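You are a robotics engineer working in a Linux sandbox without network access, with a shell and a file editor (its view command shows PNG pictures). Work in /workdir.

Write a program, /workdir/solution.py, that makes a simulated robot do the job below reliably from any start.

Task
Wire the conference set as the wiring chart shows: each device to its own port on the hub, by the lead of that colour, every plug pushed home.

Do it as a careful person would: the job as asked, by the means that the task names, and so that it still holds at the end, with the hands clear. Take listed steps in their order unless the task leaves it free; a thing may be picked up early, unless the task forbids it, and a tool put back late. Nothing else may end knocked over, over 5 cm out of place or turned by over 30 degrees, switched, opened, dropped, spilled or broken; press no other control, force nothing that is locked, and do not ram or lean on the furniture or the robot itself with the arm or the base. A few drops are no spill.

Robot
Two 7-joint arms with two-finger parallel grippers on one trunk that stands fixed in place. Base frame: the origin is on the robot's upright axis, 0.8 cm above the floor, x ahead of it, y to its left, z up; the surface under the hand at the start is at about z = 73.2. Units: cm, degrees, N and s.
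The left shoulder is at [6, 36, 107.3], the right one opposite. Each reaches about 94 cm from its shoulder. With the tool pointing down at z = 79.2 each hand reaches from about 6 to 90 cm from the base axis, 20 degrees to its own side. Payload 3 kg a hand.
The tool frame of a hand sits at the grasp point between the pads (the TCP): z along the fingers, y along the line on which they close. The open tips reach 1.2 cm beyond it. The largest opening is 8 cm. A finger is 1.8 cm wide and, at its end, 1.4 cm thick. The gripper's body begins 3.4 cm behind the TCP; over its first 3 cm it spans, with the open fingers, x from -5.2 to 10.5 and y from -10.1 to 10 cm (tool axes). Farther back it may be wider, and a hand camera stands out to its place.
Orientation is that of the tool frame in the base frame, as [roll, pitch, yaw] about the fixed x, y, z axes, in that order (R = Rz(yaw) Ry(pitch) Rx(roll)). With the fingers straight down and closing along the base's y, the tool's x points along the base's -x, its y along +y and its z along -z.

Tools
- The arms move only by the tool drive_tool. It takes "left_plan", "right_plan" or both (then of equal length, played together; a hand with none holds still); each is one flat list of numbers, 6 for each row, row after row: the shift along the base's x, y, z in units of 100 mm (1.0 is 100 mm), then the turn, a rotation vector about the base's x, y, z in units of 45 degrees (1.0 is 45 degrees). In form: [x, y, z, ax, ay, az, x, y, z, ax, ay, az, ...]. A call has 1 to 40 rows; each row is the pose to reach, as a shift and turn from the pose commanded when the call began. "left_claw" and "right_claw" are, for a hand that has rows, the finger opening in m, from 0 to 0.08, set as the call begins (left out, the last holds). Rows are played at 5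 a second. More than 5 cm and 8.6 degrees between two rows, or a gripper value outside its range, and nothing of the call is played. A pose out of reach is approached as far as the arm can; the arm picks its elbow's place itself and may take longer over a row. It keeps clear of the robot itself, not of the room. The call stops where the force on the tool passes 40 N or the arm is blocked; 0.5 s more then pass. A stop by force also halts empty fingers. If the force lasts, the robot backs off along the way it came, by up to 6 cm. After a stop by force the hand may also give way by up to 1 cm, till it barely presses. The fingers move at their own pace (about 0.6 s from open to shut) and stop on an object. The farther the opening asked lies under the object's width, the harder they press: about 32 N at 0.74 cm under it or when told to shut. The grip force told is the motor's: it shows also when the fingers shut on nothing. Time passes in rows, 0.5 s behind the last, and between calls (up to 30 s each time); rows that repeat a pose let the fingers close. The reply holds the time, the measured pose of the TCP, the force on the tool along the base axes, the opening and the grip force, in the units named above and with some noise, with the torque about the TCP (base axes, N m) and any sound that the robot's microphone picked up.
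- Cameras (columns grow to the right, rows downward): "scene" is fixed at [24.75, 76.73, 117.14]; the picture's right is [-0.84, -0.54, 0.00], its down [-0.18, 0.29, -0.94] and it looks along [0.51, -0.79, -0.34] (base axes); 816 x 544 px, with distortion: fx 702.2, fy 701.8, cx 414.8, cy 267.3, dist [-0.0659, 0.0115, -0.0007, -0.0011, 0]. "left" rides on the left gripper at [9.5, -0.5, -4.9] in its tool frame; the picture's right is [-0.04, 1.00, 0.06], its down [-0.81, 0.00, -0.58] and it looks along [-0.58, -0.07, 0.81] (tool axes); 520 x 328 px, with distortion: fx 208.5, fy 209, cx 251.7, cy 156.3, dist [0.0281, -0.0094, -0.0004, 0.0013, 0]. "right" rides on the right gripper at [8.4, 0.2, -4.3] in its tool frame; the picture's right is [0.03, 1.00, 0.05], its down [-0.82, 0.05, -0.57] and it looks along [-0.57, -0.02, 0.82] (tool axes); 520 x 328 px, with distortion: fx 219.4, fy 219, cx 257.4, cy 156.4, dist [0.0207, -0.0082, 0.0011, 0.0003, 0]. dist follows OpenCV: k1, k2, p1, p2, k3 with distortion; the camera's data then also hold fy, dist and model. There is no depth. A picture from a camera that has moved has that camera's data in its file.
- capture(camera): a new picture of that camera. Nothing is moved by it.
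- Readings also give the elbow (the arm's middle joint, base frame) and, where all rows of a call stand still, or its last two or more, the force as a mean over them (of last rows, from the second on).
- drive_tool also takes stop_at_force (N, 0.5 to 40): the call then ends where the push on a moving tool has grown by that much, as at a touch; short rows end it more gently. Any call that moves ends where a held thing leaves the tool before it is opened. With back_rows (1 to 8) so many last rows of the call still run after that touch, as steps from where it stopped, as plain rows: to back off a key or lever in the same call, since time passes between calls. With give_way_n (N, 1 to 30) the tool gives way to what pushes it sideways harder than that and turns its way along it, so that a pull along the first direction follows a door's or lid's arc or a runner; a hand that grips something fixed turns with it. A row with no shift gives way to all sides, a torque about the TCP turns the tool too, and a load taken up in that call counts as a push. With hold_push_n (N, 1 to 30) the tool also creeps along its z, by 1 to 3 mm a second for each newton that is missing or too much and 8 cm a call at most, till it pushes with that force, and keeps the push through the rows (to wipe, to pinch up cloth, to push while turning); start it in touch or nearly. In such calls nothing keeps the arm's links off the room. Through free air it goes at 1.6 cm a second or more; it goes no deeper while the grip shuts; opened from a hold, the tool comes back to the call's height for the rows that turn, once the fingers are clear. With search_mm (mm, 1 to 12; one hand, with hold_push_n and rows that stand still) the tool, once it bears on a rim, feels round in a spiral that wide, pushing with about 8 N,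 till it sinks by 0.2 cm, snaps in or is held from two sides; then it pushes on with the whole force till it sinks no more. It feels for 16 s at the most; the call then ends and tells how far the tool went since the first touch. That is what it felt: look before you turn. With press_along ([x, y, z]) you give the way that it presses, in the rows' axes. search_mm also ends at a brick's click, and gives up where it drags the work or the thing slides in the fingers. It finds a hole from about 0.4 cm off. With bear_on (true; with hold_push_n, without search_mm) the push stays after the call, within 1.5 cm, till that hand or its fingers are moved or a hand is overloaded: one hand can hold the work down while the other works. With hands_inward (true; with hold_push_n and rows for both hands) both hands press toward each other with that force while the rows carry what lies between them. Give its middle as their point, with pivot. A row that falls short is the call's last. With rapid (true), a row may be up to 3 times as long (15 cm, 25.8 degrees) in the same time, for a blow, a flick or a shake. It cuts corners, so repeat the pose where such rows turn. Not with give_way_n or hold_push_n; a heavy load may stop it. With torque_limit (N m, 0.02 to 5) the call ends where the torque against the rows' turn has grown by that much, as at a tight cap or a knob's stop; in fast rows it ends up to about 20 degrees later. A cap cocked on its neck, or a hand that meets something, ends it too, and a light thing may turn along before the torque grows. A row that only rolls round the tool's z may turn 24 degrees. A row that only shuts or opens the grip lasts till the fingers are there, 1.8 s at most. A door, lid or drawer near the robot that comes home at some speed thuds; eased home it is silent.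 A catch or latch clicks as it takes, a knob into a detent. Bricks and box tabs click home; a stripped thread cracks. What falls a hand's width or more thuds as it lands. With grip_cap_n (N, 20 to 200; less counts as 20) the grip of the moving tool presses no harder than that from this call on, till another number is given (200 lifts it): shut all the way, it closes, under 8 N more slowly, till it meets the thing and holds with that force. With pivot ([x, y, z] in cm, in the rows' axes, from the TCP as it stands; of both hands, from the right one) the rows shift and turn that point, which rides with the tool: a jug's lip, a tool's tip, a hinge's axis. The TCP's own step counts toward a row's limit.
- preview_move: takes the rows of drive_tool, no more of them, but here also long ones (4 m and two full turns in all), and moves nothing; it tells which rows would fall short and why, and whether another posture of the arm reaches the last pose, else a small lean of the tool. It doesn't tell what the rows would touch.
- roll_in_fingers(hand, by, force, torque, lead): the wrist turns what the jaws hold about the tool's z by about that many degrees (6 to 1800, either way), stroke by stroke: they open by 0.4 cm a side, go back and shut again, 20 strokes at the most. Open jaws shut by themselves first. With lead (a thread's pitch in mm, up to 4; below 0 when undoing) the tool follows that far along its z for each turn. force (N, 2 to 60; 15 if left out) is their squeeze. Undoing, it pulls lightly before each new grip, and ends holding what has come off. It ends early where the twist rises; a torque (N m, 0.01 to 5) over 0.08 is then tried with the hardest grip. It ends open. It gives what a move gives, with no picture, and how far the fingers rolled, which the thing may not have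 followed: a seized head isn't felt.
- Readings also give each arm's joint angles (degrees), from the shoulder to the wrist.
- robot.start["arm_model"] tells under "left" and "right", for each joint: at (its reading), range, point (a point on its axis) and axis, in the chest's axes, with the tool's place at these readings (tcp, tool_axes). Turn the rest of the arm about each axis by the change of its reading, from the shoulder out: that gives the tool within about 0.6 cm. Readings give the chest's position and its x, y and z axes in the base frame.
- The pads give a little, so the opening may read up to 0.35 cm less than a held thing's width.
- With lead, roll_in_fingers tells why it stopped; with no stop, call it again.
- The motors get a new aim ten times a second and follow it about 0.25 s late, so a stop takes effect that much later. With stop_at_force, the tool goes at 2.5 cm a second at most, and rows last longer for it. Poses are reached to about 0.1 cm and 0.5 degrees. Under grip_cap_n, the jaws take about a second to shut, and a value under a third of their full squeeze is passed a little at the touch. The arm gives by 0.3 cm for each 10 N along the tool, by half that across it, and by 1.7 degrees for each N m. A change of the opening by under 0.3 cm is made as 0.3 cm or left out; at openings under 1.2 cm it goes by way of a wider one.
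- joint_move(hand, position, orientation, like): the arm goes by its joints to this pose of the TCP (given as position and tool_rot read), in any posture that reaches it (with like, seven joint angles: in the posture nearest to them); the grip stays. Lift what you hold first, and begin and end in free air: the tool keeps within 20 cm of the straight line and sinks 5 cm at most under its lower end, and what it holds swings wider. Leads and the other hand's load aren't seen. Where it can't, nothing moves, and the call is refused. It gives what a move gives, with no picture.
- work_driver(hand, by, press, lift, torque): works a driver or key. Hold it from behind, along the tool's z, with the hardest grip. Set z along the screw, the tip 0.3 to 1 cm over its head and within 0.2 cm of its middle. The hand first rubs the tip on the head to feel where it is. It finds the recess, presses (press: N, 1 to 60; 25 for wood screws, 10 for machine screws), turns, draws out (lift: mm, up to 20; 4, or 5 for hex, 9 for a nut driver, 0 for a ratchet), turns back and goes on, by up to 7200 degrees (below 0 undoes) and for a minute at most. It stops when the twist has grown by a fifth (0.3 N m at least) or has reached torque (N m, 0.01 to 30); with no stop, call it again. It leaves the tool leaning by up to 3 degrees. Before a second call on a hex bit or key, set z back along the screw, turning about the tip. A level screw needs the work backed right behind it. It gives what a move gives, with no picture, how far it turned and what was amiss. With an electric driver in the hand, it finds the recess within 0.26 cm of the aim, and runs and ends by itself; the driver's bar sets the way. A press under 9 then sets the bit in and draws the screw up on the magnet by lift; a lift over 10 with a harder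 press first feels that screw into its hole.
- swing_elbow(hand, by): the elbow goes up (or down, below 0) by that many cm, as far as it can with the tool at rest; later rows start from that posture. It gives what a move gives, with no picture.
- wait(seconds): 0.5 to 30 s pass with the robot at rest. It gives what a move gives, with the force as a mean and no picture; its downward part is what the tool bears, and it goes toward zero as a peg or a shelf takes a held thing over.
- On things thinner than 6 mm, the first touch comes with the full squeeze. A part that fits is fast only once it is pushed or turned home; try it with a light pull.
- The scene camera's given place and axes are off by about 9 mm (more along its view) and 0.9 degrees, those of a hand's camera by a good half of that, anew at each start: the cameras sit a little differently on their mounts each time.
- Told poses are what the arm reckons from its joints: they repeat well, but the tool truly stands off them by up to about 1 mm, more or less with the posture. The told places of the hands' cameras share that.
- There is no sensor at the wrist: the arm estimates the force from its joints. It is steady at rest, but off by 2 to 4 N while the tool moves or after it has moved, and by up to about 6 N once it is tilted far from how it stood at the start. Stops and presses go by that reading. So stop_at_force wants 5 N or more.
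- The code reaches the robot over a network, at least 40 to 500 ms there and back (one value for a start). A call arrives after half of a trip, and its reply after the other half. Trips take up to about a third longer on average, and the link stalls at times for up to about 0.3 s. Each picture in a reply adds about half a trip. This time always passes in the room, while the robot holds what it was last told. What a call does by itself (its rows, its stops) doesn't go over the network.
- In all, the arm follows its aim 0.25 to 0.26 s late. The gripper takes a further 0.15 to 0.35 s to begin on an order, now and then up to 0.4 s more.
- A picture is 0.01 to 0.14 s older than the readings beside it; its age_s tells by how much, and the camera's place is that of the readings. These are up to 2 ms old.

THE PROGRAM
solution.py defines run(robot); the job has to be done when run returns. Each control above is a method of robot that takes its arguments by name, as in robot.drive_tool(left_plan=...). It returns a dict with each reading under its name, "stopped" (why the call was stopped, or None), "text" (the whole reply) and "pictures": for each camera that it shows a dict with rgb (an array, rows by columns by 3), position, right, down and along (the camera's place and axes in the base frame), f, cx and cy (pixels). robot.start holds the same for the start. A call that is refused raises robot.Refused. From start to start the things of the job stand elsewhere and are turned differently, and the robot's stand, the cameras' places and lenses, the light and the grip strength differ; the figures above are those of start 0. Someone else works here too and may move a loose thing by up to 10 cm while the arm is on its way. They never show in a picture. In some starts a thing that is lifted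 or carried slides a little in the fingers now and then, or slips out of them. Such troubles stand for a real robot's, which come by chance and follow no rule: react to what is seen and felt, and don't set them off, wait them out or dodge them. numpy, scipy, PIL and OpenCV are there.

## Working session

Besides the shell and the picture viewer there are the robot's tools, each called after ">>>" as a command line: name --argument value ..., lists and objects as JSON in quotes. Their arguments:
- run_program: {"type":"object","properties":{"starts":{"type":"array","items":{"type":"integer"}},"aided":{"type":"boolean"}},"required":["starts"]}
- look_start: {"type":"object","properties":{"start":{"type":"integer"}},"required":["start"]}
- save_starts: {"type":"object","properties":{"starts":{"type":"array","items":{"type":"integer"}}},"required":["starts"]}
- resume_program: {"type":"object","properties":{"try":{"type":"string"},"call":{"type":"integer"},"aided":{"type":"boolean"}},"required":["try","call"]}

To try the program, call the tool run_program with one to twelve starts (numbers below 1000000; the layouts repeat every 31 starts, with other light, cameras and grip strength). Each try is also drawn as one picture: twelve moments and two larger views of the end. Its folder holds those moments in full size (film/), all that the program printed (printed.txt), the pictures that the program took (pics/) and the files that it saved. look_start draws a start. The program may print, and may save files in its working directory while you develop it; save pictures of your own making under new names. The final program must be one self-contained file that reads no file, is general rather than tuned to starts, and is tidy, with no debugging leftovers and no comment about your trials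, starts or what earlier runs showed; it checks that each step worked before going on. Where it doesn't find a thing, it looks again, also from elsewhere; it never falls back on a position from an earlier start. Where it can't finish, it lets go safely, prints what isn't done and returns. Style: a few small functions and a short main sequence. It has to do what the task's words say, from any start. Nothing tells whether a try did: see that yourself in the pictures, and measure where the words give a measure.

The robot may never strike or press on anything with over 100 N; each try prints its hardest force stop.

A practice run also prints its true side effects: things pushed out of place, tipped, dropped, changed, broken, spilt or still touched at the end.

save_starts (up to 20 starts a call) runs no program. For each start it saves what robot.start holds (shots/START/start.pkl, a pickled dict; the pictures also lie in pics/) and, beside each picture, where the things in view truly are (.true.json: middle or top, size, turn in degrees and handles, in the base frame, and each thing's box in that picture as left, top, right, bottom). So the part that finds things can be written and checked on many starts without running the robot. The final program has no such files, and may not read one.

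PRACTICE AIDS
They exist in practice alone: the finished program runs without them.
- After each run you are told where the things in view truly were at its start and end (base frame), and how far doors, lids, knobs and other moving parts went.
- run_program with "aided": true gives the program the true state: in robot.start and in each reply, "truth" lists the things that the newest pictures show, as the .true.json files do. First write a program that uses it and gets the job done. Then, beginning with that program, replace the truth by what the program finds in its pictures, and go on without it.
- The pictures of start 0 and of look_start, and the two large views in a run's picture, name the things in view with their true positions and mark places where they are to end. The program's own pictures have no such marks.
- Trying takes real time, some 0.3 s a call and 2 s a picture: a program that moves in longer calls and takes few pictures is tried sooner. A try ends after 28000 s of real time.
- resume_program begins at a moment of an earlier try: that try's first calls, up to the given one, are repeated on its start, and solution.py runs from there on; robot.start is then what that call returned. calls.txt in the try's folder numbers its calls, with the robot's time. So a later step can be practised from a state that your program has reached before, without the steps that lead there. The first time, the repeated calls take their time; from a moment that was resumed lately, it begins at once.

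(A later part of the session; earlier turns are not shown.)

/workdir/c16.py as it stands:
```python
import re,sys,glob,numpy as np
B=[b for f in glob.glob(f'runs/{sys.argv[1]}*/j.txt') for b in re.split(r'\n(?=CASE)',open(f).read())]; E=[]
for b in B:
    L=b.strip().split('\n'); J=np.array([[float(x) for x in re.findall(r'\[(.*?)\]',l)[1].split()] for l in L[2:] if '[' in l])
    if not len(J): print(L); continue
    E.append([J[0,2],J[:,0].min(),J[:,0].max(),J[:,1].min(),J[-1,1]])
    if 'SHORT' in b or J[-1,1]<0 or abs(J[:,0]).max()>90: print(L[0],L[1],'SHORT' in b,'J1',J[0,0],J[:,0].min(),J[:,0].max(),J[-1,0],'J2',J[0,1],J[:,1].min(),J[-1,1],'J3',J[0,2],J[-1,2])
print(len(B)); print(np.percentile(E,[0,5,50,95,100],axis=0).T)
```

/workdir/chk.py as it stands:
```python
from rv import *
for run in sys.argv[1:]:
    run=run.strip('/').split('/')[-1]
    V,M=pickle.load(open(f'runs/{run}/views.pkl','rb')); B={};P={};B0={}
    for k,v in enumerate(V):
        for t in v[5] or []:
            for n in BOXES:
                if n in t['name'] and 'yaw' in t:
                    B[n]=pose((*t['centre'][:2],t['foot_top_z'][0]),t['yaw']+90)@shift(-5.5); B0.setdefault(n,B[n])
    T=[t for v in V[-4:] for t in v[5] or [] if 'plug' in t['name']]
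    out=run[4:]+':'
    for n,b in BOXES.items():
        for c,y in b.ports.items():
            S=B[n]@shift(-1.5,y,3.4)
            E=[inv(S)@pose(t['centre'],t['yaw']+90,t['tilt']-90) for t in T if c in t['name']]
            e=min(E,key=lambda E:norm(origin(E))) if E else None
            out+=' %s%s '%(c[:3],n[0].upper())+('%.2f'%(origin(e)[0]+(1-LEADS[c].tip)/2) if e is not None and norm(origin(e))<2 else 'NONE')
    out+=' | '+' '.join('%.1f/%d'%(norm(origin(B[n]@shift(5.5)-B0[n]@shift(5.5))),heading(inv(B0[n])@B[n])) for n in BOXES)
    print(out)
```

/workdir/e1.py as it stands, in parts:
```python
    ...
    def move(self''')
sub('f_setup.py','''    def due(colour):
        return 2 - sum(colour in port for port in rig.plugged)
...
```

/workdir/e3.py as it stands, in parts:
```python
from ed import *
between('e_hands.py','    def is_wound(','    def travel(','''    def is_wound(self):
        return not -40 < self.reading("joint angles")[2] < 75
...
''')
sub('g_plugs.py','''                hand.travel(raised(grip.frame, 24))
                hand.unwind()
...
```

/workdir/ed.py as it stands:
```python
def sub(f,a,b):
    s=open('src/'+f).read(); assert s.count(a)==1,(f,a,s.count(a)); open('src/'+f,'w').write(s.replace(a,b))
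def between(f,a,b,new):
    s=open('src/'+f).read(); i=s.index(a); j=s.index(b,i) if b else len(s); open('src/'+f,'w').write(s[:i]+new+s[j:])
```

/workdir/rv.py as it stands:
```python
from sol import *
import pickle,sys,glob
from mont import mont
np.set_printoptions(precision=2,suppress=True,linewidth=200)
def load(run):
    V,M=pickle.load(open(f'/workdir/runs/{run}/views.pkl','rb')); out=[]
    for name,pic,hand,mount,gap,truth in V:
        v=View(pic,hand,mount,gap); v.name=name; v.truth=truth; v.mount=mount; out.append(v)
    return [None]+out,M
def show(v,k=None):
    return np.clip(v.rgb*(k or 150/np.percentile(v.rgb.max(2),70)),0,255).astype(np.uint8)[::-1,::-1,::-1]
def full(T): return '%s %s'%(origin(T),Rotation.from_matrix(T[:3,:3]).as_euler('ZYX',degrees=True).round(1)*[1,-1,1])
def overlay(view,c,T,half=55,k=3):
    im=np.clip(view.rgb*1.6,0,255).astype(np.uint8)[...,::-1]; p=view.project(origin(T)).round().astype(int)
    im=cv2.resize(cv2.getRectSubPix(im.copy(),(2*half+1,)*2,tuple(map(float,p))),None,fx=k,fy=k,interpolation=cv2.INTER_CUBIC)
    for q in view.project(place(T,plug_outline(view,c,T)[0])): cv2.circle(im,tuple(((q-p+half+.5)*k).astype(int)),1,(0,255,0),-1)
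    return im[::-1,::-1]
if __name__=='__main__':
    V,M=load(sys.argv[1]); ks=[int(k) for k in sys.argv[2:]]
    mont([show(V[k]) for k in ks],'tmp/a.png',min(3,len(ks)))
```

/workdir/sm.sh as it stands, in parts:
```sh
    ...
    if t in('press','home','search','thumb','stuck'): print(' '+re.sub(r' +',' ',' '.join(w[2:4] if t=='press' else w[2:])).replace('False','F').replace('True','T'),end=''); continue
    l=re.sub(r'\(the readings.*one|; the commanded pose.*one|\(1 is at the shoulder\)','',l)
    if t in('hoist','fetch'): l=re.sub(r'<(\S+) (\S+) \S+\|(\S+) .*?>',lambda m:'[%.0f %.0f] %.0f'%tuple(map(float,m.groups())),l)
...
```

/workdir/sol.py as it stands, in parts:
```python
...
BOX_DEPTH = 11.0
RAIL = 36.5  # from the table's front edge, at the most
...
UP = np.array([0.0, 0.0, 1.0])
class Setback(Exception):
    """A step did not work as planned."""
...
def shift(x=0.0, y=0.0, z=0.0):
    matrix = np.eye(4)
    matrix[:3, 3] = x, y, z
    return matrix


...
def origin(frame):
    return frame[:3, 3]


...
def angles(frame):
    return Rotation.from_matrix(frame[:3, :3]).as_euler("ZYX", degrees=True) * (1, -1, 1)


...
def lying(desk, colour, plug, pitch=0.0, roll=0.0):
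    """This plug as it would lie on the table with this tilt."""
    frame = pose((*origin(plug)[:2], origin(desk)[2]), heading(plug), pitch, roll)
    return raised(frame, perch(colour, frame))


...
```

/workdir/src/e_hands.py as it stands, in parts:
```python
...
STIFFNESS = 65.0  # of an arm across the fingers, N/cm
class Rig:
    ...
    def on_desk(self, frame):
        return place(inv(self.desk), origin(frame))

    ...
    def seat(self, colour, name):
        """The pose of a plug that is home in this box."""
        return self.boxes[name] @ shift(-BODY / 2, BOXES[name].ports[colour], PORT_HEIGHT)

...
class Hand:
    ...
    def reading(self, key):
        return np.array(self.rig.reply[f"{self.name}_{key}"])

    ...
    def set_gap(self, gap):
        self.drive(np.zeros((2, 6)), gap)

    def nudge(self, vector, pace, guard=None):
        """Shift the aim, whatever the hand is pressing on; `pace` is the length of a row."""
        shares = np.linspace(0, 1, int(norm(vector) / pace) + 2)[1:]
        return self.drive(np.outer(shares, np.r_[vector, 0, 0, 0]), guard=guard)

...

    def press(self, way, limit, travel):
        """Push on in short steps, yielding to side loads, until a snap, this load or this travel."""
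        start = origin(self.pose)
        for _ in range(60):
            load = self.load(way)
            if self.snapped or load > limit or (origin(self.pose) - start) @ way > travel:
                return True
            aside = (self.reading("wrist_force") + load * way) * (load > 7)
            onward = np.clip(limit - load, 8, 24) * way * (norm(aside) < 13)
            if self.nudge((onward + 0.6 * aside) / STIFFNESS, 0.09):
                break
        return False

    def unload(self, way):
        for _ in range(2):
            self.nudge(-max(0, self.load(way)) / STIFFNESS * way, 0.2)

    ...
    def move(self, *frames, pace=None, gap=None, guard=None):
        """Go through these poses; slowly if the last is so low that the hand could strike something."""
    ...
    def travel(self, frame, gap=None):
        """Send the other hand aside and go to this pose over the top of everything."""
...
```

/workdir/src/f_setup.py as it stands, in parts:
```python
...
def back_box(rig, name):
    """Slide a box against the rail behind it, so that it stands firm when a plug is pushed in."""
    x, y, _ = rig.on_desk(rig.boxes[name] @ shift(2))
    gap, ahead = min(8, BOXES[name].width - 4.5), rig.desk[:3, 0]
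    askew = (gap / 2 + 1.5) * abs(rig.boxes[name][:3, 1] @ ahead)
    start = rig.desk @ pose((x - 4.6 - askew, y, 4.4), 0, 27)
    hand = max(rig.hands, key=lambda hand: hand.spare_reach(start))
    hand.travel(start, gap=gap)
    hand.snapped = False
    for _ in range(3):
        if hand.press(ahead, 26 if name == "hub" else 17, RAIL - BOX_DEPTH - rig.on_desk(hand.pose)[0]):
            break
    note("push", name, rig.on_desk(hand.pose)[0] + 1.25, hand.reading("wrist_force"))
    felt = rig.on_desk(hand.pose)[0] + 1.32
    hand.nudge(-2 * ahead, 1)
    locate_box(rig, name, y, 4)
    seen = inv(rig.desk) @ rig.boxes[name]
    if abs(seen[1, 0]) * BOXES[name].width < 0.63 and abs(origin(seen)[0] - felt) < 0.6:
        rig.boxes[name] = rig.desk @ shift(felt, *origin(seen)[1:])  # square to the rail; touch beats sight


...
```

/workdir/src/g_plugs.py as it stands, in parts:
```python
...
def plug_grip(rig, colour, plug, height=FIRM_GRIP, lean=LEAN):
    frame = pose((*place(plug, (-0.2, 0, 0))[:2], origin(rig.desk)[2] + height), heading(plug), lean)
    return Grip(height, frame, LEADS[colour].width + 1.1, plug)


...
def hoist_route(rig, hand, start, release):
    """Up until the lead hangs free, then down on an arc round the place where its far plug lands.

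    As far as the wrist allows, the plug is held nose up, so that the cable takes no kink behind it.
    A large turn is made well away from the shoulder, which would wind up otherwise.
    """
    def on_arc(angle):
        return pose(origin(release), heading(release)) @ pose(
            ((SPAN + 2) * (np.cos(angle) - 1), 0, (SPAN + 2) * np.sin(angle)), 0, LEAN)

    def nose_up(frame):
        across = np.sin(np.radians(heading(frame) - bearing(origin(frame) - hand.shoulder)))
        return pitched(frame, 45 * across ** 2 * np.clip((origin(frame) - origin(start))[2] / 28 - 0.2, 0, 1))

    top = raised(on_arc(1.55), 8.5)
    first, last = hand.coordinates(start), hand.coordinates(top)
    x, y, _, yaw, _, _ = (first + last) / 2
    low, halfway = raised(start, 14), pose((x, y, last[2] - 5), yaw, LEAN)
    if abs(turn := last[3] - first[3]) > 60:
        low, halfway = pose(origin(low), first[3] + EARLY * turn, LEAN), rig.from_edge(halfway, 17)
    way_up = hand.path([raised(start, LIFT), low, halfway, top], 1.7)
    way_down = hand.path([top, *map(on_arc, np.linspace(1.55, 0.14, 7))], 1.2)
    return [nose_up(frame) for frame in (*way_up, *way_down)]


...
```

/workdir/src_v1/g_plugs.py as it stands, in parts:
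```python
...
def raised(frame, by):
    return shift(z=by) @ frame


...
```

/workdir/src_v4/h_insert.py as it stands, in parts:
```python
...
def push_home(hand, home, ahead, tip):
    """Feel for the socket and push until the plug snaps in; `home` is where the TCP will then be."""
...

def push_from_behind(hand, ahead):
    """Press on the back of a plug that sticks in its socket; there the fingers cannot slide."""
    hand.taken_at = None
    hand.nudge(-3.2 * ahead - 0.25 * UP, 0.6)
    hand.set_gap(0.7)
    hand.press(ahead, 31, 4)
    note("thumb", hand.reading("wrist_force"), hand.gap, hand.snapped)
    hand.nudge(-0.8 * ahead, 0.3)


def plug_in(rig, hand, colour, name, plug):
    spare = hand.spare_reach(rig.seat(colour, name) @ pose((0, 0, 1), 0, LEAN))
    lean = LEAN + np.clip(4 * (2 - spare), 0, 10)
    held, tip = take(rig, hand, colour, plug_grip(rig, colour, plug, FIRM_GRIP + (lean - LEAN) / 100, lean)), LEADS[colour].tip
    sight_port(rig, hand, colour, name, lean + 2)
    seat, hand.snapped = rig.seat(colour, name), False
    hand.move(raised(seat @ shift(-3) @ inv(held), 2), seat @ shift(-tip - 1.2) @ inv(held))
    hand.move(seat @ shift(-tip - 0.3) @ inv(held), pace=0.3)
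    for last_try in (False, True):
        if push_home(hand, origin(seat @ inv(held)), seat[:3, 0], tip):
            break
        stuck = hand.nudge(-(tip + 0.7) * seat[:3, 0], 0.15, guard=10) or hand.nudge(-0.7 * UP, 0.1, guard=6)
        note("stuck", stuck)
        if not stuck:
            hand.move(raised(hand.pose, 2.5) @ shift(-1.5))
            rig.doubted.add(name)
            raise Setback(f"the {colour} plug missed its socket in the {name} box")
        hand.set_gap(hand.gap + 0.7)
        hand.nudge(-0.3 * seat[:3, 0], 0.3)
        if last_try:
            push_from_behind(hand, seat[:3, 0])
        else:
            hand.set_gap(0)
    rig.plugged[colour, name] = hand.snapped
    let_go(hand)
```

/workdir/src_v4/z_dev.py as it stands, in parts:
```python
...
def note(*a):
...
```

```bash
cd /workdir; python3 c16.py 036_start24; python3 c16.py 036_start55;  grep -h EVENT runs/036*/log.txt | cut -c1-200; grep -h unwound runs/036*/log.txt | awk '{print $5,$6,$7}' | sort | uniq -c | sort -rn | head -5
```

```text
CASE 023_65:921 left False  tw 154 sp 1.4 False J1 38.0 38.0 160.0 160.0 J2 26.0 -46.0 -38.0 J3 -23.0 -137.0
['CASE 023_70:582 right False', '  SHORT the right hand met something or lost what it held']
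CASE 023_73:929 right False  tw 153 sp 1.4 False J1 39.0 39.0 131.0 77.0 J2 25.0 11.0 49.0 J3 -31.0 -53.0
CASE 023_75:271 left False  tw 162 sp 0.4 False J1 76.0 74.0 118.0 74.0 J2 49.0 21.0 58.0 J3 -70.0 -54.0
CASE 023_79:294 left True  tw 138 sp 1.3 True J1 -14.0 -14.0 145.0 145.0 J2 17.0 -56.0 -45.0 J3 -6.0 -99.0
CASE 029_104:677 right False  tw 134 sp 3.9 False J1 41.0 41.0 136.0 136.0 J2 22.0 -82.0 -53.0 J3 -31.0 -122.0
CASE 029_104:763 right True  tw 147 sp 1.5 True J1 11.0 11.0 160.0 160.0 J2 22.0 -50.0 -40.0 J3 -16.0 -113.0
CASE 029_110:1056 left False  tw 139 sp 3.2 False J1 23.0 23.0 115.0 115.0 J2 16.0 -80.0 -58.0 J3 -22.0 -111.0
CASE 029_110:1352 right True  tw 156 sp 1.2 True J1 45.0 45.0 151.0 151.0 J2 28.0 -26.0 -24.0 J3 -25.0 -115.0
CASE 029_90:930 right False  tw 159 sp 0.8 False J1 55.0 55.0 164.0 164.0 J2 45.0 -57.0 -57.0 J3 -48.0 -128.0
CASE 033_104:669 right False  tw 146 sp 2.4 True J1 6.0 6.0 140.0 140.0 J2 21.0 -63.0 -44.0 J3 -10.0 -102.0
35
[[-70.   -48.7  -15.     8.35  10.  ]
 [-33.   -19.7    8.    48.5   74.  ]
 [ 24.    24.    60.   160.   164.  ]
 [-82.   -68.95  11.5   21.35  31.  ]
 [-58.   -54.4   38.5   65.05  68.  ]]
['CASE 023_70:582 right False', '  SHORT the right hand fell short']
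['CASE 023_70:1292 right False', '  SHORT the right hand fell short']
CASE 023_73:929 right False  tw 153 sp 2.3 False J1 46.0 46.0 157.0 157.0 J2 27.0 -77.0 -50.0 J3 -37.0 -130.0
CASE 023_75:271 left False  tw 162 sp 1.3 False J1 73.0 73.0 116.0 75.0 J2 43.0 24.0 58.0 J3 -66.0 -55.0
CASE 029_104:677 right False  tw 134 sp 4.8 False J1 28.0 17.0 156.0 156.0 J2 20.0 -40.0 -36.0 J3 -20.0 -142.0
35
[[-66.  -39.4 -13.    5.4   8. ]
 [-44.  -36.8  -5.   45.4  73. ]
 [ 10.   17.6  42.  132.  157. ]
 [-77.  -33.4   9.   19.4  24. ]
 [-50.   -2.4  41.   66.   67. ]]
 166 #0 EVENT [] stopped in row 9 (right hand): the force on the tool passed its limit at 45 N (the readings are from after the stop); the commanded pose is now the measured one <15.78 -43.43 10.54|-8
 534 #0 EVENT ['(row 11: joint 1 at its end (1 is at the shoulder); short by 1.0 cm and 1.0 degrees)'] None <7.02 -35.05 27.46|-90.2 28.5 0.0>
 775 #0 EVENT ['(row 7: joint 1 at its end (1 is at the shoulder); short by 1.1 cm and 1.0 degrees)'] None <7.01 16.38 25.91|89.6 25.0 0.2>
 920 #0 EVENT ['(row 19: joint 1 at its end (1 is at the shoulder); short by 0.5 cm and 1.0 degrees)'] None <7.04 -6.14 13.53|90.0 20.1 0.2>
1152 #0 EVENT ['(row 20: joint 1 at its end (1 is at the shoulder); short by 0.8 cm and 0.0 degrees)'] None <12.76 12.28 11.66|80.1 16.2 -0.2>
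      6 7. 10. 120.
      5 7. 10. 119.
      3 8. 8. 118.
      3 7. 7. 119.
      2 16. 8. 107.
```

```bash
cd /workdir && grep -A9 -E "023_73:929|029_104:677" runs/036_start55/j.txt | sed 's/\.//g; s/  */ /g'; python3 -c "
C=eval(open('tmp/cases.txt').read())
print([c for c in C if c[0] in('023_70:582','023_70:1292')])"; cat runs/036_start55/log.txt | head -20 | cut -c1-120
```

```text
CASE 023_73:929 right False
 tw 153 sp 23
 [ 58 -32 82 -94 15 -0] [ 46 27 -37 131 2 31 103] [18 11 25]
 [ 61 -37 112 -16 17 0] [ 51 -14 -48 125 -20 49 30] [ 4 -6 32]
 [ 53 -41 115 79 59 -0] [ 71 -77 -73 131 -17 62 -66] [ -2 -31 10]
 [ 57 -20 106 79 44 1] [ 97 -55 -83 135 -24 37 -53] [ 11 -24 19]
 [60 -7 87 79 19 -0] [ 151 -42 -125 120 -37 28 -32] [25 -6 20]
 [60 -6 82 79 14 -0] [ 157 -50 -130 114 -48 31 -24] [28 -5 16]
CASE 023_75:271 left False
 tw 162 sp 13
--
CASE 029_104:677 right False
 tw 134 sp 48
 [ 57 -31 83 -73 15 -0] [ 28 20 -20 136 -20 24 100] [17 6 27]
 [ 60 -41 113 -5 14 0] [ 17 -11 -22 126 -5 50 3] [ 2 -3 32]
 [ 54 -53 114 79 58 -0] [ 66 -40 -88 115 18 77 -103] [ -1 -22 25]
 [ 59 -32 105 79 49 -0] [ 82 -28 -84 132 28 47 -100] [ 6 -15 28]
 [ 61 -19 86 79 18 0] [ 150 -31 -136 127 -8 24 -64] [21 -6 24]
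 [ 62 -18 82 78 14 0] [ 156 -36 -142 123 -21 24 -52] [24 -5 22]
CASE 029_104:763 right True
 tw 147 sp 15
[('023_70:582', 'right', [80.7, -25.3, 75.1, -75.9], [62.0, 21.8, 75.1, 109.5], [58.1, 15.0, 73.6, 9.5], False), ('023_70:1292', 'right', [70.1, -13.6, 75.1, -75.8], [66.0, 10.2, 75.1, 99.5], [58.1, 15.0, 73.6, 9.5], False)]
 140 #0 unwind left [ 19.  24. -52. 106.  22.  60. -42.]
 143 #0 unwound [-35.  16.   8. 107.  -3.  57. -26.] None
 247 #0 unwind right [ 100.  -19. -110.  119.  -21.   57.    2.]
 251 #0 unwound [-23.   7.  10. 120.  -2.  54. -12.] None
 296 #0 unwind left [ 50.  49. -86. 111.  52.  74. -54.]
 300 #0 unwound [-31.  11.  11. 114.  -2.  55. -20.] None
 427 #0 unwind right [ 48.  15. -64. 119.  16.  55. -25.]
 430 #0 unwound [-23.   7.  10. 120.  -1.  54. -12.] None
 523 #0 unwind right [ 26.  13. -46. 116.  11.  56. -26.]
 526 #0 unwound [-27.   9.   9. 116.  -2.  55. -17.] None
 572 #0 unwind left [ 19.  22. -50. 108.  20.  60. -39.]
 574 #0 unwound [-34.  15.   8. 108.  -2.  57. -25.] None
 658 #0 unwind right [ 119.  -11. -133.  118.  -10.   55.   -9.]
 663 #0 unwound [-22.   8.   6. 118.  -1.  55. -15.] None
 839 #0 unwind right [ 59.  27. -78. 118.  31.  60. -34.]
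 843 #0 unwound [-22.   7.   9. 120.  -1.  54. -12.] None
 883 #0 unwind left [ 61.  33. -82. 118.  38.  63. -39.]
 887 #0 unwound [-23.   7.  10. 120.  -1.  54. -12.] None
 973 #0 unwind right [ 57.  23. -76. 118.  27.  59. -32.]
 977 #0 unwound [-24.   7.  10. 120.  -1.  54. -13.] None
```

```bash
cd /workdir && cat > e4.py <<'EOF'
from ed import *
sub('g_plugs.py','EARLY * turn','0.38 * turn')
sub('g_plugs.py','A large turn is made well away from the shoulder, which would wind up otherwise.','A large turn begins low and keeps well away from the shoulder, which would wind up otherwise.')
between('e_hands.py','    def press(','    def unload(','''    def press(self, way, limit, travel):
        """Push on in short steps, yielding to side loads, until a snap, this load or this travel."""
        start, stops = origin(self.pose), 0
        for _ in range(80):
            load = self.load(way)
            if self.snapped or load > limit or (origin(self.pose) - start) @ way > travel or stops == 3:
                return
            aside = (self.reading("wrist_force") + load * way) * (load > 7)
            onward = np.clip(limit - load, 8, 24) * way * (norm(aside) < 13)
            stops += self.nudge((onward + 0.6 * aside) / STIFFNESS, 0.09)

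''')
sub('f_setup.py','''    for _ in range(3):
        if hand.press(ahead, 26 if name == "hub" else 17, RAIL - BOX_DEPTH - rig.on_desk(hand.pose)[0]):
            break
''','''    hand.press(ahead, 26 if name == "hub" else 17, RAIL - BOX_DEPTH - rig.on_desk(hand.pose)[0])
''')
between('h_insert.py','def push_from_behind(','def plug_in(','''def free_jam(hand, ahead):
    """Let a plug that sticks in its socket straighten and push again, last on its back, where no finger can slide."""
    for back, gap in ((0.3, 0), (0.1, 0), (3.4, 0.7)):
        hand.set_gap(hand.gap + 0.7)
        hand.nudge(-back * (ahead + 0.075 * UP), 0.5)
        hand.set_gap(gap)
        hand.press(ahead, 31, back + 1.6)
        note("thumb", back, hand.reading("wrist_force"), hand.gap, hand.snapped)
        hand.unload(ahead)
        if hand.snapped:
            break
    if gap:
        hand.nudge(-0.4 * ahead, 0.3)


''')
between('h_insert.py','    for last_try in','    rig.plugged[colour, name] =','''    if not push_home(hand, origin(seat @ inv(held)), ahead, tip):
        stuck = hand.nudge(-(tip + 0.7) * ahead, 0.15, guard=10) or hand.nudge(-0.7 * UP, 0.1, guard=6)
        note("stuck", stuck)
        if not stuck:
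            hand.move(raised(hand.pose, 2.5) @ shift(-1.5))
            rig.doubted.add(name)
            raise Setback(f"the {colour} plug missed its socket in the {name} box")
        hand.taken_at = None
        free_jam(hand, ahead)
''')
sub('h_insert.py','''    seat, hand.snapped = rig.seat(colour, name), False
''','''    seat, ahead, hand.snapped = rig.seat(colour, name), rig.boxes[name][:3, 0], False
''')
EOF
python3 e4.py; cat > x10.py <<'EOF'
# injected pitch errors at insertions
_take=take; _pi=plug_in; INJ={'on':False,'rng':np.random.default_rng(int(_time.time())),'done':set()}
_cl=close_look
def close_look(rig,hand,colour,grip):
    g=_cl(rig,hand,colour,grip)
    if not INJ['on']: return g
    e=INJ['rng'].choice([-6,-7,-9,5]); p=angles(g.plug)[1]+e+1.5
    note('INJECT',e)
    return plug_grip(rig,colour,lying(rig.desk,colour,g.plug,p,0),g.height,angles(g.frame)[1]+e)
def plug_in(rig,hand,colour,name,plug):
    INJ['on']=(colour,name) not in INJ['done']; INJ['done'].add((colour,name))
    try: _pi(rig,hand,colour,name,plug)
    finally: INJ['on']=False
EOF
./build.sh x10.py
```

```text
(no output)
```

>>> run_program --starts '[51,49,110,71]' --aided true

```text
start 51: the program ran to its end; ended at 1643 s after 924 calls; force stops 1, the hardest at 40 N; side effects: none; picture: runs/037_start51/film.png
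truly, at the start (base frame, cm): yellow lead middle [69.5, -38.3, 75.2]; yellow plug middle [70.3, -20.6, 75.6], turned -7.0 degrees; yellow plug middle [66.2, -55.6, 75.6], turned 173.0 degrees; black lead middle [67.7, 16.0, 75.2]; black plug middle [69.6, 33.5, 75.5], turned -13.0 degrees; black plug middle [61.7, -0.5, 75.5], turned 167.0 degrees; red lead middle [78.5, 10.9, 75.2]; red plug middle [79.8, 28.4, 75.5], turned -11.0 degrees; red plug middle [73.2, -5.8, 75.5], turned 169.0 degrees; blue lead middle [66.4, -24.3, 75.2]; blue plug middle [69.5, -6.9, 75.5], turned -12.0 degrees; blue plug middle [62.2, -41.0, 75.5], turned 168.0 degrees; camera stand middle [76.9, -44.8, 82.1], turned -87.0 degrees; speakerphone middle [81.0, -31.7, 77.9], turned -101.0 degrees; network box middle [87.2, 8.6, 78.0], turned -107.0 degrees; power unit middle [89.5, 22.5, 78.0], turned -85.0 degrees
truly, at the end (base frame, cm): yellow lead middle [71.1, 2.5, 76.3]; yellow plug middle [82.3, 9.8, 78.3], turned -102.0 degrees; yellow plug middle [78.7, -8.3, 78.3], turned -102.0 degrees; black lead middle [75.2, 11.7, 76.3]; black plug middle [84.5, 23.7, 78.0], turned -101.0 degrees; black plug middle [79.6, -2.9, 78.3], turned -103.0 degrees; red lead middle [66.3, -29.6, 77.0]; red plug middle [76.4, -18.9, 78.2], turned -100.0 degrees; red plug middle [71.5, -43.4, 78.4], turned -101.0 degrees; blue lead middle [66.5, -20.2, 76.5]; blue plug middle [77.3, -13.6, 78.2], turned -100.0 degrees; blue plug middle [74.2, -30.3, 78.3], turned -102.0 degrees; camera stand middle [78.5, -44.8, 82.1], turned -101.0 degrees; speakerphone middle [81.1, -31.7, 77.9], turned -101.0 degrees
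not done: the black lead is not pushed home in the power box

start 49: the program ran to its end; ended at 1880 s after 1106 calls; force stops 0; side effects: none; picture: runs/037_start49/film.png
truly, at the start (base frame, cm): yellow lead middle [73.9, -6.3, 75.0]; yellow plug middle [67.2, 10.1, 75.4], turned 16.0 degrees; yellow plug middle [76.7, -23.9, 75.4], turned -164.0 degrees; black lead middle [58.5, 29.0, 75.0]; black plug middle [55.8, 46.4, 75.4], turned 2.0 degrees; black plug middle [57.0, 11.5, 75.4], turned -178.0 degrees; red lead middle [62.0, 43.3, 75.0]; red plug middle [56.8, 60.1, 75.3], turned 10.0 degrees; red plug middle [63.1, 25.8, 75.3], turned -170.0 degrees; blue lead middle [67.3, -7.6, 75.0]; blue plug middle [62.5, 9.3, 75.3], turned 9.0 degrees; blue plug middle [67.9, -25.1, 75.3], turned -171.0 degrees; network box middle [72.8, 38.2, 77.9], turned -77.0 degrees; power unit middle [69.0, 49.5, 77.9], turned -79.0 degrees; conference hub middle [75.3, 19.4, 78.1], turned -73.0 degrees
truly, at the end (base frame, cm): yellow lead middle [60.3, 27.2, 76.3]; yellow plug middle [67.8, 37.0, 78.1], turned -77.0 degrees; yellow plug middle [71.4, 21.3, 78.2], turned -77.0 degrees; black lead middle [59.6, 35.7, 75.8]; black plug middle [70.0, 26.6, 78.1], turned -80.0 degrees; black plug middle [64.7, 48.5, 77.7], turned -77.0 degrees; red lead middle [70.0, -4.6, 76.8]; red plug middle [79.8, -16.7, 78.3], turned -80.0 degrees; red plug middle [73.6, 10.6, 78.1], turned -74.0 degrees; blue lead middle [65.9, 4.6, 76.3]; blue plug middle [72.5, 16.0, 78.1], turned -77.0 degrees; blue plug middle [76.6, -2.8, 78.2], turned -76.0 degrees; power unit middle [71.9, 50.2, 77.9], turned -77.0 degrees; network box middle [74.6, 38.6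, 77.9], turned -77.0 degrees
setback: the black plug missed its socket in the hub box
setback: the blue plug missed its socket in the hub box
setback: the red plug missed its socket in the hub box
setback: the hub box was not found
not done: the black lead is not pushed home in the power box

start 110: the program ran to its end; ended at 1567 s after 849 calls; force stops 0; side effects: none; picture: runs/037_start110/film.png
truly, at the start (base frame, cm): yellow lead middle [63.9, 5.8, 73.5]; yellow plug middle [55.4, 21.4, 73.9], turned 22.0 degrees; yellow plug middle [68.5, -11.4, 73.9], turned -158.0 degrees; black lead middle [61.1, 51.0, 73.6]; black plug middle [66.8, 67.9, 73.8], turned -7.0 degrees; black plug middle [62.4, 33.2, 73.8], turned 173.0 degrees; red lead middle [59.5, 39.1, 73.5]; red plug middle [50.9, 54.4, 73.8], turned 23.0 degrees; red plug middle [64.4, 22.2, 73.8], turned -157.0 degrees; blue lead middle [64.4, -4.5, 73.6]; blue plug middle [61.2, 12.7, 73.9], turned 5.0 degrees; blue plug middle [62.9, -22.1, 73.8], turned -177.0 degrees; speakerphone middle [80.2, 1.5, 76.2], turned -88.0 degrees; camera stand middle [80.9, -13.0, 80.4], turned -85.0 degrees; network box middle [76.4, 40.9, 76.3], turned -86.0 degrees
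truly, at the end (base frame, cm): yellow lead middle [62.3, 31.3, 74.9]; yellow plug middle [71.2, 40.5, 76.6], turned -85.0 degrees; yellow plug middle [72.7, 23.9, 76.6], turned -85.0 degrees; black lead middle [63.3, 43.3, 74.7]; black plug middle [69.0, 58.7, 76.3], turned -84.0 degrees; black plug middle [72.0, 29.4, 76.6], turned -87.0 degrees; red lead middle [67.4, -1.1, 74.9]; red plug middle [75.5, -13.7, 76.7], turned -87.0 degrees; red plug middle [73.3, 13.0, 76.6], turned -82.0 degrees; blue lead middle [64.4, 9.0, 74.7]; blue plug middle [72.9, 18.6, 76.6], turned -87.0 degrees; blue plug middle [74.4, 1.1, 76.6], turned -85.0 degrees; power unit middle [76.5, 59.5, 76.3], turned -85.0 degrees; network box middle [78.1, 41.0, 76.3], turned -85.0 degrees
not done: the black lead is not pushed home in the power box

start 71: the program ran to its end; ended at 1550 s after 861 calls; force stops 0; side effects: none; picture: runs/037_start71/film.png
truly, at the start (base frame, cm): yellow lead middle [58.4, -1.7, 74.6]; yellow plug middle [54.0, 15.6, 75.0], turned 8.0 degrees; yellow plug middle [58.7, -19.4, 75.0], turned -172.0 degrees; black lead middle [62.8, 36.4, 74.6]; black plug middle [59.0, 53.6, 75.0], turned 6.0 degrees; black plug middle [62.4, 18.8, 75.0], turned -174.0 degrees; red lead middle [67.2, 40.8, 74.6]; red plug middle [62.6, 57.8, 74.9], turned 9.0 degrees; red plug middle [67.8, 23.3, 74.9], turned -171.0 degrees; blue lead middle [71.2, -2.2, 74.6]; blue plug middle [71.8, 15.3, 74.9], turned -9.0 degrees; blue plug middle [66.5, -19.2, 74.9], turned 171.0 degrees; camera stand middle [82.2, -21.7, 81.6], turned -95.0 degrees; speakerphone middle [80.6, -5.7, 77.4], turned -83.0 degrees; conference hub middle [80.7, 17.3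, 77.7], turned -89.0 degrees; network box middle [78.2, 38.3, 77.5], turned -88.0 degrees
truly, at the end (base frame, cm): yellow lead middle [64.8, 28.4, 75.9]; yellow plug middle [74.1, 19.6, 77.7], turned -89.0 degrees; yellow plug middle [73.2, 37.9, 77.7], turned -87.0 degrees; black lead middle [65.8, 37.9, 75.7]; black plug middle [71.8, 51.9, 77.2], turned -83.0 degrees; black plug middle [73.6, 25.0, 77.7], turned -88.0 degrees; red lead middle [69.7, -6.9, 77.0]; red plug middle [74.5, 8.7, 77.7], turned -86.0 degrees; red plug middle [76.2, -22.2, 77.9], turned -89.0 degrees; blue lead middle [66.4, 3.8, 75.7]; blue plug middle [75.3, -5.7, 77.8], turned -91.0 degrees; blue plug middle [74.2, 14.1, 77.7], turned -85.0 degrees; power unit middle [79.2, 52.4, 77.5], turned -87.0 degrees; network box middle [80.0, 38.3, 77.5], turned -87.0 degrees; camera stand middle [83.3, -21.9, 81.6], turned -87.0 degrees
not done: the black lead is not pushed home in the power box
```

```bash
cd /workdir; python3 chk.py runs/037_*; for r in runs/037*; do echo $r; grep -E "INJECT|port |press|search|home|stuck|thumb|EVENT|SETBACK" $r/log.txt | sed -E 's/port (\w+).*/\1/; s/^ *[0-9]+ #[0-9]+ //; s/ +/ /g; s/False/F/; s/True/T/; s/\(the readings.*//; s/; the commanded.*//' | tr '\n' ' ' | sed 's/INJECT/\n/g'; echo; done
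```

```text
start110: blaH -0.01 yelH 0.06 bluH -0.00 redH -0.09 yelN -0.07 blaP -0.54 bluS 0.02 redC -0.17 | 0.1/0 1.7/0 2.2/3 1.2/3 1.8/0
start49: blaH -0.04 yelH -0.02 bluH 0.06 redH -0.08 yelN -0.14 blaP -0.40 bluS -0.13 redC -0.11 | 3.5/-3 1.8/0 3.0/2 1.6/0 2.0/9
start51: blaH 0.00 yelH 0.00 bluH -0.16 redH -0.03 yelN -0.09 blaP -0.43 bluS 0.01 redC -0.09 | 3.4/0 1.9/6 2.3/-15 0.1/0 1.6/-13
start71: blaH -0.18 yelH -0.11 bluH -0.10 redH -0.09 yelN 0.04 blaP -0.42 bluS -0.05 redC -0.06 | 0.5/2 1.8/1 2.0/-5 1.8/-3 1.1/7
runs/037_start110

 -6 hub press 0.12 [-20.9 -1.3 0.7] F home [ 0.68 0.04 -0.17] 32.12 F stuck T thumb 0.30 [-10.5 -0.8 0.4] 1.11 T 
 -9 power press 0.54 [-19. -1.8 0. ] F home [ 0.65 0.02 -0.39] 32.05 F stuck T thumb 0.30 [-33.2 -5.9 2.9] 1.08 F thumb 0.10 [-32.9 -5.9 4.5] 1.11 F thumb 3.40 [-31.4 -4.2 2.2] 1.11 F 
 -7 hub press 0.72 [-18.3 -0.3 1.3] F home [-0.57 -0.12 -0.16] 31.78 F stuck T thumb 0.30 [-32.5 -1.6 3.4] 1.41 F thumb 0.10 [-14.7 -1.3 1. ] 1.41 T 
 -6 network press 0.58 [-18. -1.1 2.8] F home [0.06 0. 0.01] 25.74 T 
 -9 hub press 0.51 [-19.1 1.1 1.6] F home [ 0.1 -0.05 0.01] 23.44 T 
 5 speaker press 0.75 [-21. 1.7 2. ] F search [0.15 0.02 0.02] T home [0.15 0.02 0.02] 1.24 T 
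 -7 hub press 0.51 [-18.7 0.1 1.4] F home [ 0.01 -0.07 0. ] 18.11 T 
 5 camera press 0.64 [-19.3 -3.1 3.1] F search [-0.25 -0.81 0.73] F home [ 0.5 -0.32 0.33] 32.08 F stuck T thumb 0.30 [-33. -3.5 5.6] 1.61 T 
runs/037_start49

 -6 hub press 0.12 [-17.7 -3.9 0.4] F home [ 0.7 0.14 -0.09] 32.96 F stuck F SETBACK the black plug missed its socket in the hub box hub press -0.18 [-8. -2.6 -0.7] T home [ 0.19 -0.01 -0.02] 8.38 T 
 -9 power press 0.47 [-19.6 -3.2 0.4] F home [ 0.66 0.17 -0.26] 34.70 F stuck T thumb 0.30 [-33.7 -9.2 2.4] 1.04 F thumb 0.10 [-31.8 -6.8 3. ] 1.06 F thumb 3.40 [-32.6 -6.8 0.8] 1.09 F 
 -7 hub press 0.65 [-19.3 -2.8 0. ] F home [ 0.08 -0.03 -0.19] 22.58 T 
 -6 network press 0.62 [-19.8 -3.6 0.8] F home [-0.35 -0.06 -0.03] 31.14 F stuck T thumb 0.30 [-17.8 -4.7 0. ] 1.43 T 
 -9 hub press 0.43 [-19.5 -0.8 -0.9] F home [-0.42 -0.05 -0.12] 31.38 F stuck F SETBACK the blue plug missed its socket in the hub box hub press 0.26 [-19.9 -0.7 0.1] F home [ 0.14 0.06 -0.06] 16.28 T 
 5 speaker press 0.89 [-17.9 -4.1 4.2] F search [-0.13 -0.09 0.36] F home [-0.09 -0.06 0.36] 33.84 F 
 -7 hub press 0.74 [-17.1 -8.4 3.2] F search [-0.73 -0.29 0.04] F home [-0.73 -0.29 0.04] 1.14 F stuck F SETBACK the red plug missed its socket in the hub box SETBACK the hub box was not found hub press 0.25 [-6.8 -1.8 0. ] T home [-0.24 -0.09 0.06] 7.03 T 
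 5 camera press 0.99 [-19.4 -4.5 2.8] F search [-0.31 -0.05 0.28] F home [-0.27 -0.03 0.3 ] 31.35 F 
runs/037_start51
EVENT [] stopped in row 2 (left hand): the force on the tool passed its limit at 40 N  
 -6 hub press 0.30 [-20.4 -1.8 1.2] F home [ 0.66 -0.13 0.01] 32.24 F stuck T thumb 0.30 [-20.3 1.9 3.1] 1.05 T 
 -9 power press 0.42 [-22.7 4.4 2.3] F home [ 0.7 -0.03 -0.07] 32.12 F stuck T thumb 0.30 [-30.6 5.4 4. ] 1.05 F thumb 0.10 [-32.3 8.3 5.2] 1.05 F thumb 3.40 [-31.3 6.2 3.8] 1.08 F 
 -7 hub press 0.10 [-11.6 2.2 2.3] T home [-0.08 0.09 0. ] 11.81 T 
 -6 network press 1.13 [-17.9 4.8 2. ] F search [-0.55 0.45 0.26] F home [-0.13 0.35 0.27] 24.85 T 
 -9 hub press 0.77 [-21.4 2.3 1.2] F search [-0.43 -0.15 0.03] F home [ 0.08 -0.18 0.06] 31.23 F stuck T thumb 0.30 [ 2.3 4.4 -1.1] 1.61 T 
 5 speaker press 0.77 [-20. 3.8 2.8] F search [0.1 0.01 0.14] T home [0.1 0.01 0.14] 0.66 T 
 -7 hub press 0.14 [-18.7 1. 1.4] F home [ 0.18 -0.05 -0.01] 13.40 T 
 5 camera press 0.92 [-20.5 4.4 3.6] F search [-0.05 -0. 0.23] T home [-0.05 -0. 0.23] 0.29 T 
runs/037_start71

 -6 hub press 0.22 [-18.2 -0.2 1.1] F home [-0.18 0.02 -0.08] 31.45 F stuck T thumb 0.30 [-31.2 -0.5 2.8] 1.06 F thumb 0.10 [-21.8 -1.9 3.2] 1.06 T 
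 -9 power press 0.49 [-19.8 -1.6 1.2] F home [-0.29 -0. -0.14] 31.67 F stuck T thumb 0.30 [-31.9 -3. 3.9] 1.04 F thumb 0.10 [-31.3 -0.1 3.3] 1.04 F EVENT [] stopped in row 2 (left hand): the held thing left the tool thumb 3.40 [-31.7 -2.9 7.9] 0.70 F 
 -7 hub press 0.86 [-21.1 -0.9 4.3] F home [-0.8 -0.1 -0.12] 31.38 F stuck T thumb 0.30 [-21.9 -1.2 2.7] 1.41 T 
 -6 network press 0.67 [-19.3 -2.1 0.2] F home [-0.6 -0.05 -0.05] 32.25 F stuck T thumb 0.30 [-22.2 -1.7 2.8] 1.43 F thumb 0.10 [-16.8 -1.5 4.5] 1.43 T 
 -9 hub press 0.45 [-18.9 1.9 2.5] F home [-0.2 0.04 -0.05] 17.63 T 
 5 speaker press 0.90 [-19.2 3. 4.2] F search [-0.11 0.19 0.2 ] T home [-0.11 0.19 0.2 ] 0.33 T 
 -7 hub press 0.43 [-18.8 1. 3.3] F home [-0.03 0.04 -0. ] 24.21 T 
 5 camera press 0.88 [-19.1 -1.7 4.1] F search [-0.06 0.04 0.27] T home [-0.06 0.04 0.27] 1.17 T 
```

```bash
cd /workdir && grep -B6 "hub box was not found" runs/037_start49/log.txt | cut -c1-150; cat src/c_ports.py; grep -c unwind runs/037*/log.txt; for r in runs/037*; do grep -cE " (hoist|fetch) " $r/log.txt; done
```

```text
1678 #141 push hub 24.98 [-26.5  -6.5  -1.2]
1686 #143 box hub <24.80 0.39 0.12|-0.0 -0.0 0.0> 0.66 0.00 ERR <-0.21 -0.12 0.15|-0.0 -0.0 0.0>
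1695 #145 box hub <25.64 5.75 -0.02|-2.6 -0.0 0.0> 0.54 0.49 ERR <0.63 5.25 -0.00|-2.6 -0.0 0.0>
1710 #147 box hub <24.80 -4.86 0.00|-0.0 -0.0 0.0> 0.55 0.00 ERR <-0.21 -5.37 0.02|-0.0 -0.0 0.0>
1724 #149 box hub <26.07 11.13 0.34|-15.2 -0.0 0.0> 0.44 0.42 ERR <1.06 10.63 0.36|-15.2 -0.0 0.0>
1738 #151 box hub <25.50 -10.24 -0.12|-0.0 -0.0 0.0> 0.46 0.00 ERR <0.49 -10.74 -0.10|-0.0 -0.0 0.0>
1738 #151 SETBACK the hub box was not found
# ---------------------------------------------------------------- finding boxes and their ports

def socket_layers(colour, y, z, blur):
    """How far plate and hole cover the points (y, z) round a socket's middle."""
    def rounded(size, radius):
        dy, dz = abs(y) - size[0] / 2 + radius, abs(z) - size[1] / 2 + radius
        outside = np.hypot(np.maximum(dy, 0), np.maximum(dz, 0)) + np.minimum(np.maximum(dy, dz), 0) - radius
        return 0.5 - 0.5 * np.tanh(outside / blur)
    return rounded(PLATE, 0.2), rounded(LEADS[colour].hole, 0.32 if colour == "black" else 0.02)


def label_layer(text, y, z):
    """How far the lettering covers the points (y, z) round a label's middle."""
    canvas = np.zeros((60, 200), np.uint8)
    cv2.putText(canvas, text, (15, 40), cv2.FONT_HERSHEY_SIMPLEX, 1, 255, 3)
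    left, top, width, height = cv2.boundingRect(canvas)
    columns = left + width * (0.5 - y / 4.42) - 0.5
    rows = top + height * (0.5 - z * len(text) / 4.4) - 0.5
    canvas = cv2.GaussianBlur(canvas.astype(np.float32) / 255, (0, 0), 2)
    return cv2.remap(canvas, columns.astype(np.float32), rows.astype(np.float32), cv2.INTER_LINEAR)


def face_pattern(name, y, z):
    box = BOXES[name]
    pattern = np.full(y.shape, box.shade)
    for colour, offset in box.ports.items():
        plate, hole = socket_layers(colour, y - offset, z - PORT_HEIGHT, 0.08)
        ink = 0.4 if box.shade > 1 else 1.15
        pattern += (1 - box.shade) * plate - 0.72 * hole
        pattern += (ink - box.shade) * label_layer(LEADS[colour].label, y - offset, z - 5.1)
    return pattern.astype(np.float32)


def fine_detail(image, seen):
    """The logarithm of the image without its shading; zero where it is not seen."""
    image = np.log(image + 6) * seen
    shading = cv2.blur(image, (15, 15)) / (cv2.blur(seen, (15, 15)) + 1e-4)
    return cv2.GaussianBlur((image - shading) * seen, (0, 0), 0.8)


def search_box(views, name, guess, ahead, aside, rise, turn):
    """Search round a guess for the box's lettered front: its pose and how well it matches."""
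    cell, half = 0.125, max(BOXES[name].ports.values()) + 2.8
    face = lattice(0, steps(-half, half, cell), steps(1.9, 5.7, cell))
    pattern = 100 * face_pattern(name, face[..., 1], face[..., 2])
    pattern = fine_detail(pattern, np.ones_like(pattern))
    strip = lattice(0, steps(aside[0] - half, aside[1] + half, cell), steps(1.9 - rise, 5.7 + rise, cell))
    best = guess, -1.0
    for x, yaw in itertools.product(steps(*ahead, 0.7), steps(-turn, turn, 4 if name == "hub" else 8)):
        frame = guess @ pose((x, np.mean(aside), 0), yaw) @ shift(y=-np.mean(aside))
        points, scores = place(frame, strip), []
        for view in views:
            seen = (view.sample(view.seen, points) > 0.99).astype(np.float32)
            detail = fine_detail(view.sample(view.grey, points), seen)
            energy = cv2.matchTemplate(detail ** 2 + 1e-3, np.ones_like(pattern), cv2.TM_CCORR)
            scores.append(cv2.matchTemplate(detail, pattern, cv2.TM_CCORR) / np.sqrt(energy) / norm(pattern))
        score = np.mean(scores, axis=0)
        if score.max() > best[1]:
            i, j = np.unravel_index(score.argmax(), score.shape)
            best = frame @ shift(0, aside[0] + i * cell, j * cell - rise), score.max()
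    return best


def refine_box(views, name, guess, colours):
    """Fit plates and holes of these open ports: the box's pose and how well they match.

    A single view only shifts the front within its plane.
    """
    def moved(x):
        return guess @ (pose(x[:3], 10 * x[3]) if len(views) > 1 else shift(0, x[1], x[2]))

    patch = lattice(0, steps(-1.65, 1.65, 0.05), steps(-1.3, 1.3, 0.05))
    y, z = patch[..., 1], patch[..., 2]
    ports = {colour: patch + (0, BOXES[name].ports[colour], PORT_HEIGHT) for colour in colours}

    def sightings(frame, blur):
        for view, (colour, points) in itertools.product(views, ports.items()):
            seen = view.sample(cv2.erode(view.seen, disc(3)), place(frame, points)) > 0.99
            plate, hole = socket_layers(colour, y, z, blur)
            if seen.mean() > 0.6 and seen[hole > 0.5].mean() > 0.9:
                shading = np.linalg.qr(np.stack([y ** 0, y, z], -1)[seen])[0]
                model = np.linalg.qr(np.stack([y ** 0, y, z, plate, hole], -1)[seen])[0]
                yield view, points, seen, shading, model

    def unexplained(frame, view, points, seen, shading, model):
        grey = view.sample(view.grey, place(frame, points))[seen]
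        return (grey - model @ (grey @ model)) / (np.std(grey - shading @ (grey @ shading)) + 0.1)

    def misfit(x):
        return np.concatenate([unexplained(moved(x), *sighting) for sighting in found] + [x])

    def slopes(x):
        return np.array([misfit(x + step) - misfit(x - step) for step in 0.02 * np.eye(4)]).T / 0.04

    x = np.zeros(4)
    for blur in (0.2, 0.08):
        found = list(sightings(moved(x), blur))
        if len({id(sighting[0]) for sighting in found}) < len(views):
            return guess, 0.0
        x = least_squares(misfit, x, slopes, loss="soft_l1", f_scale=0.4, xtol=1e-3, max_nfev=25).x
    return moved(x), np.median([1 - np.mean(unexplained(moved(x), *sighting) ** 2) for sighting in found])

runs/037_start110/log.txt:2
runs/037_start49/log.txt:1
runs/037_start51/log.txt:1
runs/037_start71/log.txt:4
8
8
12
8
```

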